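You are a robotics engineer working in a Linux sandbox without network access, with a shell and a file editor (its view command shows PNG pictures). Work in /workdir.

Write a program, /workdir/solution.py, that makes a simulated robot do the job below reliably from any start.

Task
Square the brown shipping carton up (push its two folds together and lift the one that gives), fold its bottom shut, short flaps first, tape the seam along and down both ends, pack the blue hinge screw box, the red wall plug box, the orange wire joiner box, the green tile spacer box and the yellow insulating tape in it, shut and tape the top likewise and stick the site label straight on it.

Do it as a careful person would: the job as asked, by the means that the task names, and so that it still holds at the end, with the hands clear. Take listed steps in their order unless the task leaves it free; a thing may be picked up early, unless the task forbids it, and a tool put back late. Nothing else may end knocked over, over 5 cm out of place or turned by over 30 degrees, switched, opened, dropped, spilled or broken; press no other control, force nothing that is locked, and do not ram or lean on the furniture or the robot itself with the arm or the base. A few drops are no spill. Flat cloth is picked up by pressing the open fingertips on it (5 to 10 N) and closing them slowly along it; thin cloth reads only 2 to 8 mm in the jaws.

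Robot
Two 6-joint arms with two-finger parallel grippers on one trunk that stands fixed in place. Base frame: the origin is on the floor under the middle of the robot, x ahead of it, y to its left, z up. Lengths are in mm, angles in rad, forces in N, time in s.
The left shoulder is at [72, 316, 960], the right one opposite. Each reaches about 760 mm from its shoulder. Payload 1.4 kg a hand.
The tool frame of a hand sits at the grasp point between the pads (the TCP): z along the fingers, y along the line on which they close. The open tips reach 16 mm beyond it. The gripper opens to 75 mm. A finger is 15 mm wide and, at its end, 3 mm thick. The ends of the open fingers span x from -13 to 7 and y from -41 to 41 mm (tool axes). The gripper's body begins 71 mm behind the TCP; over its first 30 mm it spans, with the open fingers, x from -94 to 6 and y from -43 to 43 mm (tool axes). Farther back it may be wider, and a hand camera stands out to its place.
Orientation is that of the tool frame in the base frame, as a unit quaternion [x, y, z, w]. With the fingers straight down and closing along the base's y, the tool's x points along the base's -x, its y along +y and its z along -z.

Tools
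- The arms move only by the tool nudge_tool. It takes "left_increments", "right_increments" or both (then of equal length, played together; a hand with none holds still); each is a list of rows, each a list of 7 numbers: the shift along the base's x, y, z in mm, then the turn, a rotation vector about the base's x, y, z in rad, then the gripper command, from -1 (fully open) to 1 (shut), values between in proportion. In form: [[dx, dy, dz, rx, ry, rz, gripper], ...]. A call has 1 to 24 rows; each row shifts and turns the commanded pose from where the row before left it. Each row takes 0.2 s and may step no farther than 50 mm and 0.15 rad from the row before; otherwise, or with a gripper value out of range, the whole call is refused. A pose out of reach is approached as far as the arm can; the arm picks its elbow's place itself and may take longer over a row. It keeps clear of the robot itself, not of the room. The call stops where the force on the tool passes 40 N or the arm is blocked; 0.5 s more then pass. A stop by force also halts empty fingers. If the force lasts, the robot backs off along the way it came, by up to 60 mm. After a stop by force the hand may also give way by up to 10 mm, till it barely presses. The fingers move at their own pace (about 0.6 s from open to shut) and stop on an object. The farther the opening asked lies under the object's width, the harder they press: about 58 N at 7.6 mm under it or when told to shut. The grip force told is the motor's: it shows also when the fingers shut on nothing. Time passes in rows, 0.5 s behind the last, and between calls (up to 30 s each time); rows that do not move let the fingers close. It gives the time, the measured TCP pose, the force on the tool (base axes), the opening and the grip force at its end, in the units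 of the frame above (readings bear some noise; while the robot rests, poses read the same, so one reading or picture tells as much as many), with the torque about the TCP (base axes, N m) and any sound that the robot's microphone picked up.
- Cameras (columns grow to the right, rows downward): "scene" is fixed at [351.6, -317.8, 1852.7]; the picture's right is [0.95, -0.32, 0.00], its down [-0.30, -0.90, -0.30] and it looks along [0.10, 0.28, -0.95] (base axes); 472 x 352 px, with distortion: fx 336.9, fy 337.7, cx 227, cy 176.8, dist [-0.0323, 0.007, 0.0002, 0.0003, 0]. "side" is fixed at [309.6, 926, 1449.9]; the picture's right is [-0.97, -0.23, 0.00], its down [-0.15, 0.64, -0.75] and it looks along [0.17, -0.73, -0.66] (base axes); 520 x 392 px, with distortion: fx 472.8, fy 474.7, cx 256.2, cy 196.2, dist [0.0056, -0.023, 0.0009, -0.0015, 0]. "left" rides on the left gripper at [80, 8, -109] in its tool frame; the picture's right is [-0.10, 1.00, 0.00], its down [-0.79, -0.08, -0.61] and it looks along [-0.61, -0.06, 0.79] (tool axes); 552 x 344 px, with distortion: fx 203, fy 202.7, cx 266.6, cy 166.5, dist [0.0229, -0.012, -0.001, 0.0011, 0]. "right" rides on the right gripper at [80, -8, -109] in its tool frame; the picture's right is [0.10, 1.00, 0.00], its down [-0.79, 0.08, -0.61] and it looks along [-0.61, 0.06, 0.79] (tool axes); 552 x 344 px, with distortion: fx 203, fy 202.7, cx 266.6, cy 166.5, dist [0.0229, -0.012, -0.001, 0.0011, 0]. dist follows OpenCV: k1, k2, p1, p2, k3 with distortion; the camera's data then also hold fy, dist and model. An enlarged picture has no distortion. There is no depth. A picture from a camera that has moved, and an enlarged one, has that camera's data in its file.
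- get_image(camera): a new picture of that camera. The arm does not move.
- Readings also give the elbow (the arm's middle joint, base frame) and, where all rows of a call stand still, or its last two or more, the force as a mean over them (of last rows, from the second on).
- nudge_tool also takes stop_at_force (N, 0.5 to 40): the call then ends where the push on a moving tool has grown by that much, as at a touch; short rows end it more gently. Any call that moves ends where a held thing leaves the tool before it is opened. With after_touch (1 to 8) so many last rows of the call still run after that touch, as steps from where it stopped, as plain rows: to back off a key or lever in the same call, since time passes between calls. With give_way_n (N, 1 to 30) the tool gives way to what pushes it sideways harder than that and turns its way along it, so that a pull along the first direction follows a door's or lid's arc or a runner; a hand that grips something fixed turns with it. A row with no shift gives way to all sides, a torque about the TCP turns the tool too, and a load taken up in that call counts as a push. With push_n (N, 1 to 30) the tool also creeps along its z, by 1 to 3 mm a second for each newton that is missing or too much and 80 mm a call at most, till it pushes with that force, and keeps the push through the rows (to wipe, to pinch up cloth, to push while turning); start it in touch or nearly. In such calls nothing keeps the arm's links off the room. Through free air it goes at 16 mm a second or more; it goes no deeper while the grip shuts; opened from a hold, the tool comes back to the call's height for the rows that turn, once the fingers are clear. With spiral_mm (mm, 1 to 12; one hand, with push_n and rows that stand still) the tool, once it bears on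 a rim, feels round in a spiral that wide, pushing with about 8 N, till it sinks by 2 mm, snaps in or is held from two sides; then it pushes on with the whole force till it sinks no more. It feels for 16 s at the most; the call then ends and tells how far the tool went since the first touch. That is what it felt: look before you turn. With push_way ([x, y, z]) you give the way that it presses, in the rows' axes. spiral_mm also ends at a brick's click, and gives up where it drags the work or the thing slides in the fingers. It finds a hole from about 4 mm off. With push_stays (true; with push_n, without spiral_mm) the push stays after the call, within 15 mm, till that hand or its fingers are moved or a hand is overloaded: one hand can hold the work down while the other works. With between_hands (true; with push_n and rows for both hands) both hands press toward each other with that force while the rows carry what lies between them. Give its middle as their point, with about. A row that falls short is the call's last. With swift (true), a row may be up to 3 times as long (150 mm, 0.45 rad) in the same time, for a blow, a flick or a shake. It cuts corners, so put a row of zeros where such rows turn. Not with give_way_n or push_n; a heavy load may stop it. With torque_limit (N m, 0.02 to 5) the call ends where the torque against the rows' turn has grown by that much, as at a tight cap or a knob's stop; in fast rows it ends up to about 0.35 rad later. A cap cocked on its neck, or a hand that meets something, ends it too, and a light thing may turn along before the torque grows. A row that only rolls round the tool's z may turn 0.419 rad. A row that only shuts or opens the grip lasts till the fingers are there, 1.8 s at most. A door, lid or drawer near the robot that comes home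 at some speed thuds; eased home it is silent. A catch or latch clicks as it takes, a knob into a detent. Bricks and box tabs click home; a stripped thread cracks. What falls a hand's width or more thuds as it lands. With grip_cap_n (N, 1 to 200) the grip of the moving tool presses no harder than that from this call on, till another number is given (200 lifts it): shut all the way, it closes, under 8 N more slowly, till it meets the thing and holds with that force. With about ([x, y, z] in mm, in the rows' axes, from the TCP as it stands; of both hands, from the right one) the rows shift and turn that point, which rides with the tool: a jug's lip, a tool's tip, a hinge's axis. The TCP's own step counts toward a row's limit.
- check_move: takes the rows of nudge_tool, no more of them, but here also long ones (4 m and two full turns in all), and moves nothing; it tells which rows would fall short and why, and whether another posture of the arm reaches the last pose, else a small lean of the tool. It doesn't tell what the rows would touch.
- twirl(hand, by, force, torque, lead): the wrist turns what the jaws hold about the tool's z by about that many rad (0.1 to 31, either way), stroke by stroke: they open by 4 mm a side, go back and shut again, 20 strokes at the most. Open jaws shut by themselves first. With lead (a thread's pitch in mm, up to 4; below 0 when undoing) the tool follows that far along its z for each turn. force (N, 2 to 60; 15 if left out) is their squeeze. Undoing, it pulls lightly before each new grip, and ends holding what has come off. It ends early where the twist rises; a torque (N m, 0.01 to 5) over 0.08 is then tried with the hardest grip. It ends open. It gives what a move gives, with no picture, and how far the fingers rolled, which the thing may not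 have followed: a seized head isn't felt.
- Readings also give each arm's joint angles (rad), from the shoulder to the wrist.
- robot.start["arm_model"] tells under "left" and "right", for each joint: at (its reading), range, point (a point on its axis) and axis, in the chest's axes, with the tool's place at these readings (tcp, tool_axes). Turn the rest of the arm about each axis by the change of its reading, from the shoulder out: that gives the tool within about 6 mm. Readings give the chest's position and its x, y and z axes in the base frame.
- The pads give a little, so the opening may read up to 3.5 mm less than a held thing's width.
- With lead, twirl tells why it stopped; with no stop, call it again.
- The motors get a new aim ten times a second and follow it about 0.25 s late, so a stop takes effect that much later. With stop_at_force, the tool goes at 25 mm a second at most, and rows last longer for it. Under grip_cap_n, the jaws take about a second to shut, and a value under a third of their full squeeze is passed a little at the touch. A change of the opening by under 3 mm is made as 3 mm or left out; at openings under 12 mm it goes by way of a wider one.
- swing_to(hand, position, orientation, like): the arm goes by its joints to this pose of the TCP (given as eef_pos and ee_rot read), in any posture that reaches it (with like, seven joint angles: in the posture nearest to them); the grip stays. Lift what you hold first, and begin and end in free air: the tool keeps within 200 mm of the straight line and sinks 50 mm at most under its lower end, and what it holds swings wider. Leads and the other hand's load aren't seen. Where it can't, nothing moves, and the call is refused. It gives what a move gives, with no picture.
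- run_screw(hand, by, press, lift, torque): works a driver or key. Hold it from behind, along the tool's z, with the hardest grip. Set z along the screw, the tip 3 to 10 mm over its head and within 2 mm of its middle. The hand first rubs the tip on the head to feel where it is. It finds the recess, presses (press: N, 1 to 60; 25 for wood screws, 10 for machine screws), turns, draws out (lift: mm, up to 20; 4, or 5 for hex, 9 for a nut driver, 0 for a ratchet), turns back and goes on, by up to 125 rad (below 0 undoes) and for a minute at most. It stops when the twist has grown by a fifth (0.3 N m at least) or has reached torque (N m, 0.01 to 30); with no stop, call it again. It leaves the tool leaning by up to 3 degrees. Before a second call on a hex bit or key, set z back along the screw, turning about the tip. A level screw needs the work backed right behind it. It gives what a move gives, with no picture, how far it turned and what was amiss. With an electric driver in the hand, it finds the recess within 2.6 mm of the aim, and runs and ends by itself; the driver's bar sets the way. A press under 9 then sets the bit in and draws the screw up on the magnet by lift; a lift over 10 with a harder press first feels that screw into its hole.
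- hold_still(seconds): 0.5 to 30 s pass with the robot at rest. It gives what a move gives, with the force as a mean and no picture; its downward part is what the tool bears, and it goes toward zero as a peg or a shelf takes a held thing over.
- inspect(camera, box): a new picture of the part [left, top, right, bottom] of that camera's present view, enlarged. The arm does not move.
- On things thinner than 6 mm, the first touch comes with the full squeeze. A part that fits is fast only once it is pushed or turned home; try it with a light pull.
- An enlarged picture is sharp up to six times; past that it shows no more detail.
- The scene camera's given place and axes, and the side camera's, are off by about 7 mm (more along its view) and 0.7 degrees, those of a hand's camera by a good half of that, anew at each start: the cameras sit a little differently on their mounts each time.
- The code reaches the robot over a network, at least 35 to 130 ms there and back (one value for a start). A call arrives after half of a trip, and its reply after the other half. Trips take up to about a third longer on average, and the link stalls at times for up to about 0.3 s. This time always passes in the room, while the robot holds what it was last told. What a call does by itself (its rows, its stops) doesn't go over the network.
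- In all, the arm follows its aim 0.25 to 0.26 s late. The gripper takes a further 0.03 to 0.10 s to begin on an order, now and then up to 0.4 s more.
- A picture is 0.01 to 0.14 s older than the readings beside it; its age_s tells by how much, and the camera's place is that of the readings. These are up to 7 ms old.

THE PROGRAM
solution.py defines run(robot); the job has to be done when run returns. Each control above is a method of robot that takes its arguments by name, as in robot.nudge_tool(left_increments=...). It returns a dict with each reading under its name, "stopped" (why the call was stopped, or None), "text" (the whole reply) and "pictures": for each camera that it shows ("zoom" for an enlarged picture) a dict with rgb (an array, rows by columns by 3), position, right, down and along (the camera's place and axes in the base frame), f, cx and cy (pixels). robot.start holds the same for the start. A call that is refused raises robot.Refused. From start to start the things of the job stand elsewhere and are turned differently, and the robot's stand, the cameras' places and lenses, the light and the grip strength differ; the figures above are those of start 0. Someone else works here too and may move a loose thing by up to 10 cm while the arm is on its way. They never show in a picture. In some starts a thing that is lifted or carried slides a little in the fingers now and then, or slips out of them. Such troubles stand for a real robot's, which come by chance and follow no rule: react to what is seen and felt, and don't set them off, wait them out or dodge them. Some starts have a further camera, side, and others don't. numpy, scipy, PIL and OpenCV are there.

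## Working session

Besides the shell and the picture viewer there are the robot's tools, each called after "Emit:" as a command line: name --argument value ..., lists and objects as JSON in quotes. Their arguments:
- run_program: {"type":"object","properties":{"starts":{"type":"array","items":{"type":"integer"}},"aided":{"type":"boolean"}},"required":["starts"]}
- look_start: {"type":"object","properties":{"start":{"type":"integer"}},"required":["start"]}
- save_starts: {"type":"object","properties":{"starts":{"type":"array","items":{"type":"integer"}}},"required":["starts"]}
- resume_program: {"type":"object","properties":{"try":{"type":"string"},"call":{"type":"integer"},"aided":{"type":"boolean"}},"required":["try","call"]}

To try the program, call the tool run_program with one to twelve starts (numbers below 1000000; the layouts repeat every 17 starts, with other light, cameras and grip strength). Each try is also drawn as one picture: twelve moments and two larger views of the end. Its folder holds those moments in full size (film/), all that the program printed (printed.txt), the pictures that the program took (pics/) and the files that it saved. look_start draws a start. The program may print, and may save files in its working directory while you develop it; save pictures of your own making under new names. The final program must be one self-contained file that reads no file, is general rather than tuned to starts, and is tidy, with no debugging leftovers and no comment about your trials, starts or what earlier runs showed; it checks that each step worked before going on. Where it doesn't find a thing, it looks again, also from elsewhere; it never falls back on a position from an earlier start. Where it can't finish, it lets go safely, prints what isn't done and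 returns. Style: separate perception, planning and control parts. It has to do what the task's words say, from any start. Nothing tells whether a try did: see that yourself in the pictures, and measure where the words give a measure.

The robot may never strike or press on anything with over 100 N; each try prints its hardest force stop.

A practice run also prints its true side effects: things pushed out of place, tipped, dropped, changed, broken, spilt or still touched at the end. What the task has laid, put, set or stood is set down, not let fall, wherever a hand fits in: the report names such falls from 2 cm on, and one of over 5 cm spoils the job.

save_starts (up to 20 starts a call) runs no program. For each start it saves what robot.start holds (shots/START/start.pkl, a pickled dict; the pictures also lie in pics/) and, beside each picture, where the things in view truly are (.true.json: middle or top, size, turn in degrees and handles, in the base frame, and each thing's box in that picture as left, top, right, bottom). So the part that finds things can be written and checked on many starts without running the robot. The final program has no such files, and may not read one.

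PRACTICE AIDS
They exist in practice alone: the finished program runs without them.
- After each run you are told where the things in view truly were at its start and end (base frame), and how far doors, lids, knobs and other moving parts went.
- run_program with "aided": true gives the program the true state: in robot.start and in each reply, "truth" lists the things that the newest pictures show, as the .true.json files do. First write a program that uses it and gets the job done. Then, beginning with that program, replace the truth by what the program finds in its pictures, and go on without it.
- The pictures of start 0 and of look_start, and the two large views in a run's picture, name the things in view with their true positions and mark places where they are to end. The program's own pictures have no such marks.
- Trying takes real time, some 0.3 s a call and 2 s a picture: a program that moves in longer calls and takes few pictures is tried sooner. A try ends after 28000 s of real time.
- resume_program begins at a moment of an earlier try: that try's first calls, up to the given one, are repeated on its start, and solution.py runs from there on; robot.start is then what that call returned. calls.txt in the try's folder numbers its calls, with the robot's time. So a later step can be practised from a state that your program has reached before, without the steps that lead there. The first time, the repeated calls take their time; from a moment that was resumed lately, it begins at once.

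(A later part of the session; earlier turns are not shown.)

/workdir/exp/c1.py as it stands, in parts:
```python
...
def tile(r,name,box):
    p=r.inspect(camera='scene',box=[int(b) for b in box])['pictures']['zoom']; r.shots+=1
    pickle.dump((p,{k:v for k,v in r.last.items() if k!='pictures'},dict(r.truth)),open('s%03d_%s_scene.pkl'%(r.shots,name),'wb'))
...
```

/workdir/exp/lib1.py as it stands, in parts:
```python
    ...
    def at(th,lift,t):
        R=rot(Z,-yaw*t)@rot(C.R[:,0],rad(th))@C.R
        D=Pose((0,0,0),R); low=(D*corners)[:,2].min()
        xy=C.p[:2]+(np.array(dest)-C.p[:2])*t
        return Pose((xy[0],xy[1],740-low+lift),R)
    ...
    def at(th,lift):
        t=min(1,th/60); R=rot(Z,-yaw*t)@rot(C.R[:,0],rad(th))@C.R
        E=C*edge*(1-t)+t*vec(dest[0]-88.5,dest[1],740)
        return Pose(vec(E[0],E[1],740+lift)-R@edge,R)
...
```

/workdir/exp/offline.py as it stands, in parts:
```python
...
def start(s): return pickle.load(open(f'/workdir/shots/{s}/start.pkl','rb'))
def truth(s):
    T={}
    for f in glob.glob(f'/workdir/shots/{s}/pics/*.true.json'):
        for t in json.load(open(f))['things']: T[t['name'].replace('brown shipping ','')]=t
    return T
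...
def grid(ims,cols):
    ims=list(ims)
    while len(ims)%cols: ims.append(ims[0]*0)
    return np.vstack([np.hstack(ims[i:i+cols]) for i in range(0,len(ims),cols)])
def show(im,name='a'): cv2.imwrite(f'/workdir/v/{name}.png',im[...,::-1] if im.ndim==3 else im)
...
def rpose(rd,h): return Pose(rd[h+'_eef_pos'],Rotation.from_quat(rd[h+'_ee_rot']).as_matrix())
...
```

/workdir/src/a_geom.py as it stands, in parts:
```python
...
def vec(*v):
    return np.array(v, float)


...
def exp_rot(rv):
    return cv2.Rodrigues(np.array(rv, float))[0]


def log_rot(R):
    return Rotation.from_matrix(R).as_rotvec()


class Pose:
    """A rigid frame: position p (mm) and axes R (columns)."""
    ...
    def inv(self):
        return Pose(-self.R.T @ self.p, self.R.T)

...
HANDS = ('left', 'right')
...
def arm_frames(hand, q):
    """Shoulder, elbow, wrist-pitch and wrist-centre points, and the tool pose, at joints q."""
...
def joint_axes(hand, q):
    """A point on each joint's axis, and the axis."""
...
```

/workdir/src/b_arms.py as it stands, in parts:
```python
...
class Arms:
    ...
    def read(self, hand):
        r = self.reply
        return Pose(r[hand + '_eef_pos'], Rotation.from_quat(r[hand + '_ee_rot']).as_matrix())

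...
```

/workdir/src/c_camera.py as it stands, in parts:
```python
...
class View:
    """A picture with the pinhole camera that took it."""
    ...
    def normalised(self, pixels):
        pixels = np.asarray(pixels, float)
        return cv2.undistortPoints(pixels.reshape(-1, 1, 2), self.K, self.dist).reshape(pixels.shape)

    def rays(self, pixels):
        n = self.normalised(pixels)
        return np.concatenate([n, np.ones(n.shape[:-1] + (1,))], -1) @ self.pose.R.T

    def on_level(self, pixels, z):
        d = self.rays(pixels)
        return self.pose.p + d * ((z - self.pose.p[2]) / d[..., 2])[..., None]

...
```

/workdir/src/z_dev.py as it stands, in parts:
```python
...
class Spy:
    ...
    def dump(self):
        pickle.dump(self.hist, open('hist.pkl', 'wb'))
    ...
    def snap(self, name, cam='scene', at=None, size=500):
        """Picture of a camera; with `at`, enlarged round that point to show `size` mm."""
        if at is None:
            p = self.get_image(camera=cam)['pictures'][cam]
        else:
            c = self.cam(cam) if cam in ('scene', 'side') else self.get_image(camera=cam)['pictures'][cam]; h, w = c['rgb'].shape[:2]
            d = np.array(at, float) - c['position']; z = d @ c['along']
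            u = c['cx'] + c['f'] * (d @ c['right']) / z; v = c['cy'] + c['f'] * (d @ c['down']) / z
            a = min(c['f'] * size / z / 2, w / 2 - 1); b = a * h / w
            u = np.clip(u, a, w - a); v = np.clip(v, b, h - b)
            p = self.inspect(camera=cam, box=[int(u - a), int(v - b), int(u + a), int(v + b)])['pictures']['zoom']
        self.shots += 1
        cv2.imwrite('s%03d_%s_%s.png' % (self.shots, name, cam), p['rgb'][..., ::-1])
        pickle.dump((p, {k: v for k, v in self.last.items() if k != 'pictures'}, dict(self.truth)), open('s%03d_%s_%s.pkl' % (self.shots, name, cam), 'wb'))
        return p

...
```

```bash
cd /workdir && cat > exp/t_cal2.py <<'E'
exec(open('/workdir/exp/offline.py').read())
out=pickle.load(open('/tmp/cal.pkl','rb'))
def grav(h,q):
    sh,el,pi,wr,T=arm_frames(h,q); pts,ax=joint_axes(h,q); tau=np.zeros(6)
    for m,p,n in((1.4,(sh+el)/2,2),(1.0,(el+pi)/2,3),(0.45,(pi+wr)/2,4),(0.35,wr,5),(0.65,T*vec(-38,0,-95),6)):
        tau[:n]+=(np.cross(ax,p-pts)[:n]@(-Z*m*9.81))/1000
    return tau
def dp(x): return Pose(x[:3],exp_rot(x[3:6]/1000))
def fit(s,mode):
    sp,D=out[s]; sv=View(sp); p0=sv.pose; obs=[]
    for h,p,rd,uv,z,B in D:
        if len(z)<14: continue
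        v=View(p); q=np.delete(rd[h+'_joint angles'],2); T=rpose(rd,h)
        obs.append((h,q,T,T.inv()*v.pose,sv.normalised(uv),z,v.normalised(B),grav(h,q),arm_frames(h,q)[4]))
    def tool(x,o):
        h,q,T,Mo,n,z,B,g,T0=o; a=x[6:30] if h=='left' else x[30:54]
        dq=(a[:6]+a[12:18]*g*('f' in mode)+a[18:24]*np.tanh(g/0.05)*('b' in mode))/1000
        return arm_frames(h,q+dq)[4]*T0.inv()*T,Mo*dp(a[6:12])
    def pts(x,o):
        S=p0*dp(x[:6]); d=np.c_[o[4],np.ones(len(o[4]))]@S.R.T; return S.p+d*((o[5]-S.p[2])/d[:,2])[:,None]
    arm=np.r_[[20]*6,[3]*3,[5]*3,[2,2,2,15,15,15],[8]*6]; sig=np.r_[[5,5,9,8,8,8],arm,arm]
    def res(x):
        r=[x/sig]
        for o in obs:
            T,Mo=tool(x,o); c=(T*Mo).inv()*pts(x,o); r.append(((c[:,:2]/c[:,2:]-o[6])*203/1.5).ravel())
        return np.concatenate(r)
    x=least_squares(res,np.zeros(54),loss='soft_l1').x; r=res(x)[54:]*1.5
    E={h:[] for h in HANDS}; Dd={h:[] for h in HANDS}
    for o in obs:
        T,Mo=tool(x,o); P=pts(x,o); I=(T*Mo).inv()
        ok,rv,tv=cv2.solvePnP(P,o[6],np.eye(3),None,log_rot(I.R).reshape(3,1),I.p.reshape(3,1).copy(),True)
        T2=Pose(tv.ravel(),exp_rot(rv.ravel())).inv()*Mo.inv(); E[o[0]].append(T2.p-T.p); Dd[o[0]].append(T.p-o[2].p)
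    print(s,mode,'px rms %.2f'%np.sqrt((r**2).mean()),'scene',x[:6],'shift',(lambda S:(p0*dp(x[:6]))*(p0.inv()*vec(440,0,800))-vec(440,0,800))(0))
    for h,a in zip(HANDS,(x[6:30],x[30:54])):
        print('   ',h[0],'off',a[:6].round(),'mount',a[6:12],*(('flex',a[12:18]) if 'f' in mode else()),*(('bl',a[18:]) if 'b' in mode else()),'| res',np.median(np.abs(E[h]),0)*1.5,'corr',np.mean(Dd[h],0),'+-',np.std(Dd[h],0))
    return x,p0*dp(x[:6])
if __name__=='__main__':
  cams={}
  for s in out:
    for mode in ('o','fb'): x,cams[s]=fit(s,mode)
  pickle.dump({s:(c.p,c.R) for s,c in cams.items()},open('/tmp/cams.pkl','wb'))
E
time python3 exp/t_cal2.py | sed 's/  */ /g'
```

```text
8 o px rms 0.65 scene [ 11.2 -21.9 -8.8 -12.9 -4.3 9.8] shift [ 1.6 -4.2 10.6]
 l off [ 13. 12. -12. 5. -5. -1.] mount [-0. 0.7 -4.4 -5.6 0.4 -0.3] | res [1. 1.5 0.8] corr [-0.9 -6. -1.7] +- [1.7 0.6 0.5]
 r off [-22. -3. 10. 28. -8. -48.] mount [ 1.1 -0. -5.8 -5.3 6.1 0.7] | res [0.9 1.2 1. ] corr [-4.5 -9.7 -3.1] +- [3.7 3.1 1.6]
8 fb px rms 0.52 scene [ 8.1 -13.6 -4. -9.1 -3.7 5.1] shift [-0.3 -2.4 4.9]
 l off [ 12. -24. 6. 3. -8. 2.] mount [ 0.1 -0.9 -1.3 -0.3 -0.8 -1.5] flex [ 0. 1.7 1.2 5.6 25.5 -0.6] bl [ 0. -2.6 0.9 -5.7 4.2 -3.4] | res [1.3 1.1 0.8] corr [-4.8 -4.3 1.1] +- [1.4 0.8 0.7]
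 r off [-16. -20. 16. 23. -8. -47.] mount [ 1.2 0. -4.4 -3.6 5.4 0.4] flex [-0. 1.4 0.5 1.6 -4.5 0.1] bl [ 0. -2.3 2.1 0.2 2.1 0.5] | res [0.8 1.4 1. ] corr [-7. -8.4 -3. ] +- [3.2 3.6 1.5]
3 o px rms 0.72 scene [24. 0.7 -4.9 12.2 -2.7 -8. ] shift [22.7 -7.1 11.9]
 l off [ 9. -6. -1. -4. 21. 44.] mount [ 2.8 3.4 -9.4 1.4 -0.1 -2.6] | res [0.6 0.8 1.8] corr [ 1.1 -1.6 2.1] +- [1. 0.7 0.5]
 r off [ -6. 11. -0. -6. -4. -47.] mount [-2.4 2.2 -7.8 -7.9 -0.9 -1.1] | res [2.3 1. 1. ] corr [ 1.3 -1.9 -4.2] +- [1.7 0.9 0.6]
3 fb px rms 0.51 scene [ 15.3 -2.1 -2.2 9. 2.7 -11.8] shift [21.7 -7.2 7.8]
 l off [ 16. -29. 4. -0. 17. 53.] mount [ 2.5 0.4 -4.8 4.7 -0.2 -2.7] flex [ 0. 1.3 0.2 -2.8 -1.8 0.4] bl [ 0. -2.8 0.7 -1.5 8.5 2.1] | res [0.5 0.5 1. ] corr [-1.6 -3.9 5.9] +- [1.2 0.9 0.5]
 r off [ -7. -17. -1. -8. -6. -50.] mount [-2.6 1.7 -5. -3.9 -0.6 -1.1] flex [ 0. 1.9 2.8 7.5 -3. -0.7] bl [ 0. -2.2 -0.2 1.5 6.7 -4.5] | res [3. 1.3 2. ] corr [-1.2 -3.7 -2.3] +- [1.8 1.3 1.1]
13 o px rms 0.72 scene [ -1.1 2.7 -16.4 -2.7 1. 2.6] shift [-12.4 -0.3 12.2]
 l off [22. 6. -0. -7. 44. 46.] mount [-2.3 1.3 -2.5 -4.3 5.5 2.1] | res [2. 1.2 0.9] corr [-0.4 -2.6 -2. ] +- [1.6 1.7 1.3]
 r off [-18. 6. -1. 26. -28. -68.] mount [ 0.8 0.4 -6.4 -6. 0.8 -0.4] | res [1.5 1. 0.6] corr [-2.9 -5.2 -3. ] +- [2.4 2.4 1.9]
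13 fb px rms 0.59 scene [ -2.4 7.2 -14.5 -0.9 -0.4 -4.2] shift [-14.3 2.3 9.2]
 l off [ 21. -36. 21. -18. 44. 52.] mount [-1.9 0.1 -0.3 -2. 3.8 1.4] flex [-0. 1.9 2.7 0.2 28.4 0.5] bl [ 0. -3. 2.4 -3.7 1.2 3.3] | res [0.9 0.7 0.9] corr [-5.5 -0. -0.9] +- [1.4 1.4 1.3]
 r off [-11. -12. -3. 24. -28. -68.] mount [ 0.7 -0. -4.3 -3.4 0.6 -0.8] flex [ 0. 1.1 2.1 1.4 -4.7 -0.5] bl [ 0. -1.6 -0.4 1.5 3.7 -3.3] | res [1.6 0.7 1. ] corr [-5.8 -3.2 -1.7] +- [2. 2.9 2.1]
2 o px rms 0.83 scene [ -9.5 -4.9 -12.2 13.1 4.8 -2. ] shift [-17.7 0.2 14.5]
 l off [ 6. -1. 14. 26. -6. 18.] mount [ 0.4 3.3 -5.9 -1.3 3.2 0.8] | res [1.7 1.6 1.4] corr [-10.6 -0.4 -3.9] +- [0.7 2.7 2.2]
 r off [-15. 19. 13. 42. 14. -3.] mount [-2.8 6.9 -9.2 -6.8 2.3 2.9] | res [1.4 2.3 1.6] corr [-10.5 -10.3 -11.3] +- [4.5 5.7 1.9]
2 fb px rms 0.62 scene [-0.8 -5.6 -3.5 15.9 -0.7 -8.9] shift [-21.9 4.6 6. ]
 l off [ 4. -53. 41. 14. -7. 22.] mount [ 1.3 2. -3.3 0.7 0.7 -1.3] flex [ 0. 3.3 1.2 3.5 28.3 0.5] bl [-0. -3.2 3.1 -3.5 2.8 4.1] | res [1.2 1.7 0.7] corr [-15.6 2.3 -3.8] +- [1.5 3.7 2.6]
 r off [ 0. -9. 12. 50. 17. 6.] mount [-3.3 4.5 -5.1 -5.8 0.8 2.4] flex [ 0. 2.2 0.3 8.8 -3.1 -1.1] bl [ 0. -1.3 1.6 -1.5 0.4 -9.5] | res [1.2 2. 1.2] corr [-13.9 -6. -7.6] +- [3.2 6.3 2.1]
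real	0m20.734s
user	0m33.286s
sys	0m0.103s
```

Emit:
save_starts --starts '[17,18,19,20,21,22,23,24,25,26,27,28,29,30,31,32,33,34,35,36]'

```text
shots/17: start.pkl, pics/000_scene.true.json, pics/000_right.true.json, pics/000_left.true.json, pics/000_side.true.json
shots/18: start.pkl, pics/000_scene.true.json, pics/000_right.true.json, pics/000_left.true.json, pics/000_side.true.json
shots/19: start.pkl, pics/000_scene.true.json, pics/000_right.true.json, pics/000_left.true.json, pics/000_side.true.json
shots/20: start.pkl, pics/000_scene.true.json, pics/000_right.true.json, pics/000_left.true.json, pics/000_side.true.json
shots/21: start.pkl, pics/000_scene.true.json, pics/000_right.true.json, pics/000_left.true.json, pics/000_side.true.json
shots/22: start.pkl, pics/000_scene.true.json, pics/000_right.true.json, pics/000_left.true.json, pics/000_side.true.json
shots/23: start.pkl, pics/000_scene.true.json, pics/000_right.true.json, pics/000_left.true.json, pics/000_side.true.json
shots/24: start.pkl, pics/000_scene.true.json, pics/000_right.true.json, pics/000_left.true.json, pics/000_side.true.json
shots/25: start.pkl, pics/000_scene.true.json, pics/000_right.true.json, pics/000_left.true.json, pics/000_side.true.json
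shots/26: start.pkl, pics/000_scene.true.json, pics/000_right.true.json, pics/000_left.true.json, pics/000_side.true.json
shots/27: start.pkl, pics/000_scene.true.json, pics/000_right.true.json, pics/000_left.true.json, pics/000_side.true.json
shots/28: start.pkl, pics/000_scene.true.json, pics/000_right.true.json, pics/000_left.true.json, pics/000_side.true.json
shots/29: start.pkl, pics/000_scene.true.json, pics/000_right.true.json, pics/000_left.true.json, pics/000_side.true.json
shots/30: start.pkl, pics/000_scene.true.json, pics/000_right.true.json, pics/000_left.true.json, pics/000_side.true.json
shots/31: start.pkl, pics/000_scene.true.json, pics/000_right.true.json, pics/000_left.true.json, pics/000_side.true.json
shots/32: start.pkl, pics/000_scene.true.json, pics/000_right.true.json, pics/000_left.true.json, pics/000_side.true.json
shots/33: start.pkl, pics/000_scene.true.json, pics/000_right.true.json, pics/000_left.true.json, pics/000_side.true.json
shots/34: start.pkl, pics/000_scene.true.json, pics/000_right.true.json, pics/000_left.true.json, pics/000_side.true.json
shots/35: start.pkl, pics/000_scene.true.json, pics/000_right.true.json, pics/000_left.true.json, pics/000_side.true.json
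shots/36: start.pkl, pics/000_scene.true.json, pics/000_right.true.json, pics/000_left.true.json, pics/000_side.true.json
```

Emit:
save_starts --starts '[1001,1002,1003,1004,1005,1006,1007,1008,1009,1010,50011,50012,50013,50014,50015,700016,700017,700018,700019,700020]'

```text
shots/1001: start.pkl, pics/000_scene.true.json, pics/000_right.true.json, pics/000_left.true.json, pics/000_side.true.json
shots/1002: start.pkl, pics/000_scene.true.json, pics/000_right.true.json, pics/000_left.true.json, pics/000_side.true.json
shots/1003: start.pkl, pics/000_scene.true.json, pics/000_right.true.json, pics/000_left.true.json, pics/000_side.true.json
shots/1004: start.pkl, pics/000_scene.true.json, pics/000_right.true.json, pics/000_left.true.json, pics/000_side.true.json
shots/1005: start.pkl, pics/000_scene.true.json, pics/000_right.true.json, pics/000_left.true.json, pics/000_side.true.json
shots/1006: start.pkl, pics/000_scene.true.json, pics/000_right.true.json, pics/000_left.true.json, pics/000_side.true.json
shots/1007: start.pkl, pics/000_scene.true.json, pics/000_right.true.json, pics/000_left.true.json, pics/000_side.true.json
shots/1008: start.pkl, pics/000_scene.true.json, pics/000_right.true.json, pics/000_left.true.json, pics/000_side.true.json
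shots/1009: start.pkl, pics/000_scene.true.json, pics/000_right.true.json, pics/000_left.true.json, pics/000_side.true.json
shots/1010: start.pkl, pics/000_scene.true.json, pics/000_right.true.json, pics/000_left.true.json, pics/000_side.true.json
shots/50011: start.pkl, pics/000_scene.true.json, pics/000_right.true.json, pics/000_left.true.json, pics/000_side.true.json
shots/50012: start.pkl, pics/000_scene.true.json, pics/000_right.true.json, pics/000_left.true.json, pics/000_side.true.json
shots/50013: start.pkl, pics/000_scene.true.json, pics/000_right.true.json, pics/000_left.true.json, pics/000_side.true.json
shots/50014: start.pkl, pics/000_scene.true.json, pics/000_right.true.json, pics/000_left.true.json, pics/000_side.true.json
shots/50015: start.pkl, pics/000_scene.true.json, pics/000_right.true.json, pics/000_left.true.json, pics/000_side.true.json
shots/700016: start.pkl, pics/000_scene.true.json, pics/000_right.true.json, pics/000_left.true.json, pics/000_side.true.json
shots/700017: start.pkl, pics/000_scene.true.json, pics/000_right.true.json, pics/000_left.true.json, pics/000_side.true.json
shots/700018: start.pkl, pics/000_scene.true.json, pics/000_right.true.json, pics/000_left.true.json, pics/000_side.true.json
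shots/700019: start.pkl, pics/000_scene.true.json, pics/000_right.true.json, pics/000_left.true.json, pics/000_side.true.json
shots/700020: start.pkl, pics/000_scene.true.json, pics/000_right.true.json, pics/000_left.true.json, pics/000_side.true.json
```

```bash
cd /workdir
cat > /tmp/t.py <<'E'
exec(open('exp/offline.py').read())
ALL=sorted(int(d) for d in os.listdir('shots'))
print('no side:',[s for s in ALL if 'side' not in start(s)['pictures']])
print(np.array([[*start(s)['pictures']['scene']['position'],start(s)['pictures']['scene']['f']] for s in ALL[17:]]).round().astype(int).tolist())
print([ (s,s%17,truth(s)['carton']['centre'][:2]) for s in ALL[17:] if 'carton' in truth(s) and truth(s)['carton']['centre']!=truth(s%17).get('carton',{}).get('centre')])
show(grid([cv2.putText(cv2.resize(start(s)['pictures']['scene']['rgb'],(252,188),interpolation=cv2.INTER_AREA),str(s),(3,15),0,.5,(255,255,0),1) for s in ALL[17:]],8))
E
python3 /tmp/t.py
```

```text
no side: []
[[295, -306, 1803, 330], [204, 77, 1895, 360], [147, 44, 1880, 370], [549, -19, 1938, 345], [179, 200, 1912, 417], [743, -100, 1814, 398], [235, 392, 1866, 363], [225, 104, 1886, 382], [174, 242, 1847, 360], [181, 230, 1863, 435], [119, 106, 1884, 393], [195, 173, 1894, 284], [284, -18, 1884, 335], [201, 177, 1845, 257], [704, -252, 1824, 379], [46, 0, 1925, 445], [280, -78, 1867, 402], [313, 82, 1915, 350], [249, 147, 1886, 276], [68, 29, 1862, 348], [600, 70, 1938, 366], [327, -281, 1890, 312], [314, 82, 1925, 354], [236, 231, 1872, 354], [534, 148, 1888, 406], [185, -91, 1952, 339], [258, -277, 1835, 330], [166, -279, 1856, 296], [61, 384, 2178, 440], [206, -82, 1923, 365], [247, -160, 1863, 363], [-15, -87, 1842, 404], [221, 323, 1868, 389], [267, 18, 1903, 368], [251, 184, 1879, 355], [201, 271, 1872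, 368], [232, 142, 1884, 347], [154, 174, 1871, 424], [-96, -277, 2191, 465], [116, 11, 1893, 378]]
[(27, 10, [435.0, -19.0])]
```

View /workdir/v/a.png

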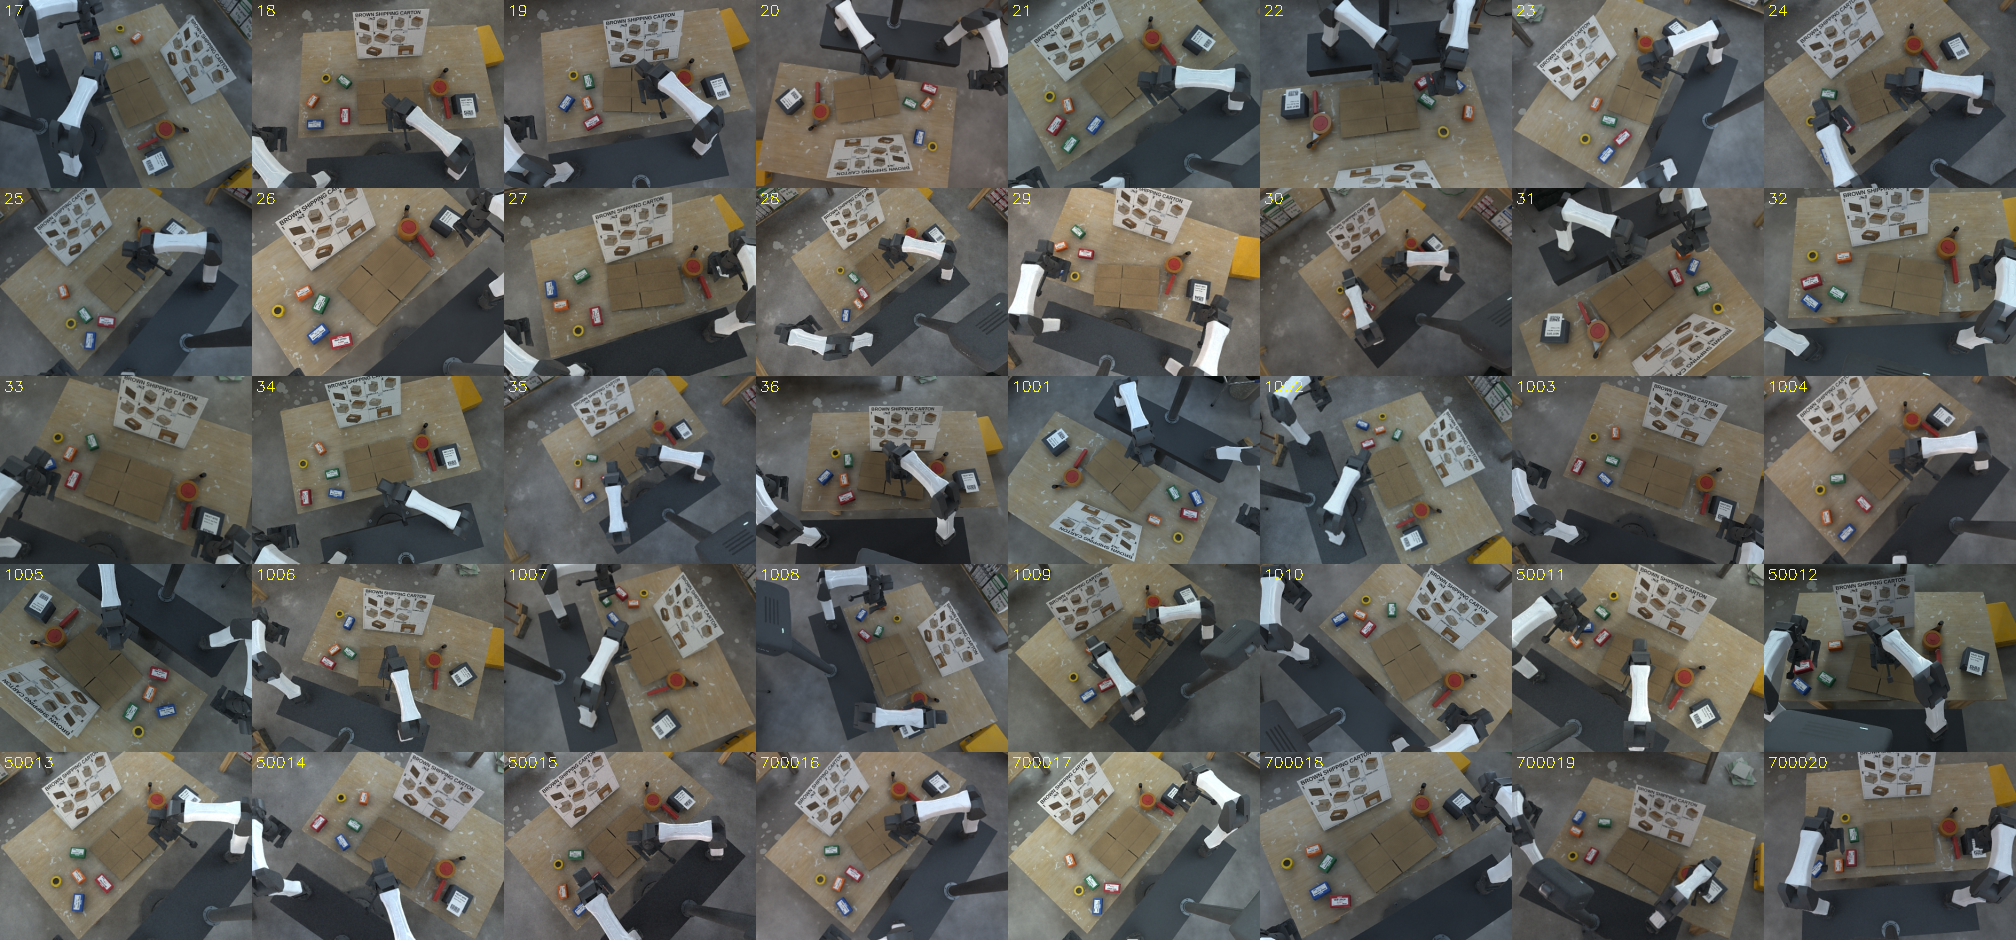

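```bash
cd /workdir && cat > /tmp/t.py <<'E'
exec(open('exp/offline.py').read())
ALL=sorted(int(d) for d in os.listdir('shots'))
import matplotlib
E
python3 /tmp/t.py 2>&1 | tail -1; cat > /tmp/t.py <<'E'
exec(open('exp/offline.py').read())
ALL=sorted(int(d) for d in os.listdir('shots'))
# hue/sat scatter of the near-table pixels of all starts and cameras
H=np.zeros((2,128,180))
for s in ALL:
    for i,cams in enumerate((('scene',),('left','right'))):
      for c in cams:
        v=View(start(s)['pictures'][c]); w,h=v.size
        uv=np.stack(np.meshgrid(np.arange(w),np.arange(h)),-1).astype(float); P=v.on_level(uv,760); d=v.rays(uv)[...,2]
        m=(P[...,0]>220)&(P[...,0]<720)&(abs(P[...,1])<480)&(d<0)
        hsv=cv2.cvtColor(cv2.GaussianBlur(v.rgb,(0,0),0.6),cv2.COLOR_RGB2HSV); m&=hsv[...,2]>45
        np.add.at(H[i],(hsv[...,1][m]//2,(hsv[...,0][m].astype(int)+20)%180),1)
ims=[]
for h in H:
    g=np.log1p(h); g=(255*g/g.max()).astype(np.uint8)[::-1]; im=cv2.applyColorMap(cv2.resize(g,None,fx=6,fy=4,interpolation=cv2.INTER_NEAREST),cv2.COLORMAP_INFERNO)[...,::-1].copy()
    for a in range(-20,160,10): cv2.putText(im,str(a),((a+20)*6,12),0,.4,(255,255,255),1); cv2.line(im,((a+20)*6,14),((a+20)*6,512),(60,90,60),1)
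    for b in range(0,256,25): cv2.putText(im,str(b),(1040,512-b*2),0,.4,(255,255,255),1); cv2.line(im,(0,512-b*2),(1040,512-b*2),(60,90,60),1)
    ims.append(im)
show(np.vstack(ims))
E
python3 /tmp/t.py
```

```text
ModuleNotFoundError: No module named 'matplotlib'
```

View /workdir/v/a.png

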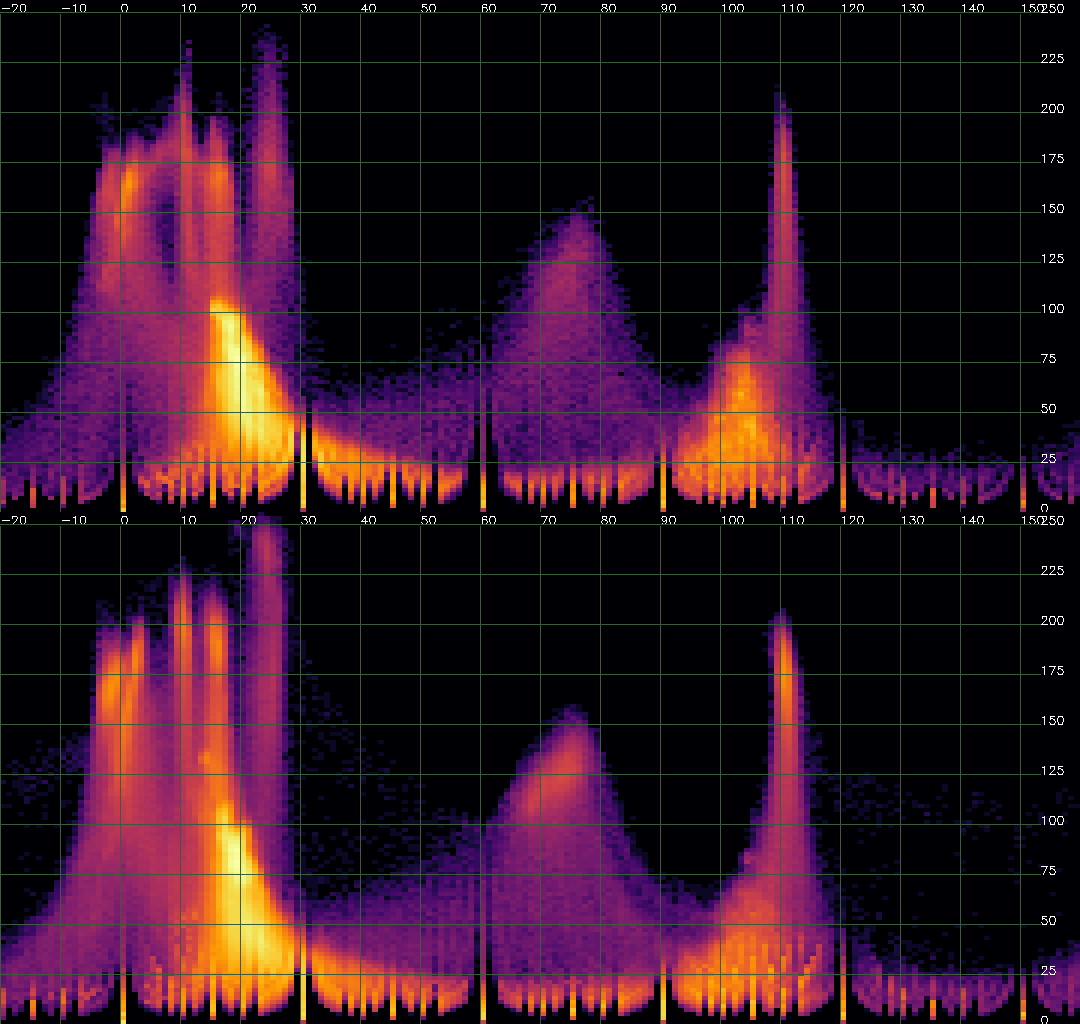

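```bash
cd /workdir; ls; ls src exp
```

```text
__pycache__
dry.py
exp
lg
mk.sh
pics
runs
sheet.py
shots
solution.py
src
start0
v
exp:
c1.py
common.py
e1.py
e2.py
e3.py
e4.py
e5.py
g1.py
g2.py
g3.py
h1.py
h2.py
h3.py
h4.py
h5.py
l1.py
l2.py
lib1.py
offline.py
t_cal.py
t_cal2.py
t_far.py
t_gun.py
t_ik.py
t_ortho.py
t_route.py
t_stiff.py
t_turn.py
t_turn2.py
t_turn3.py
t_turn4.py

src:
a_geom.py
b_arms.py
c_camera.py
d_clear.py
e_model.py
f_route.py
z_dev.py
```

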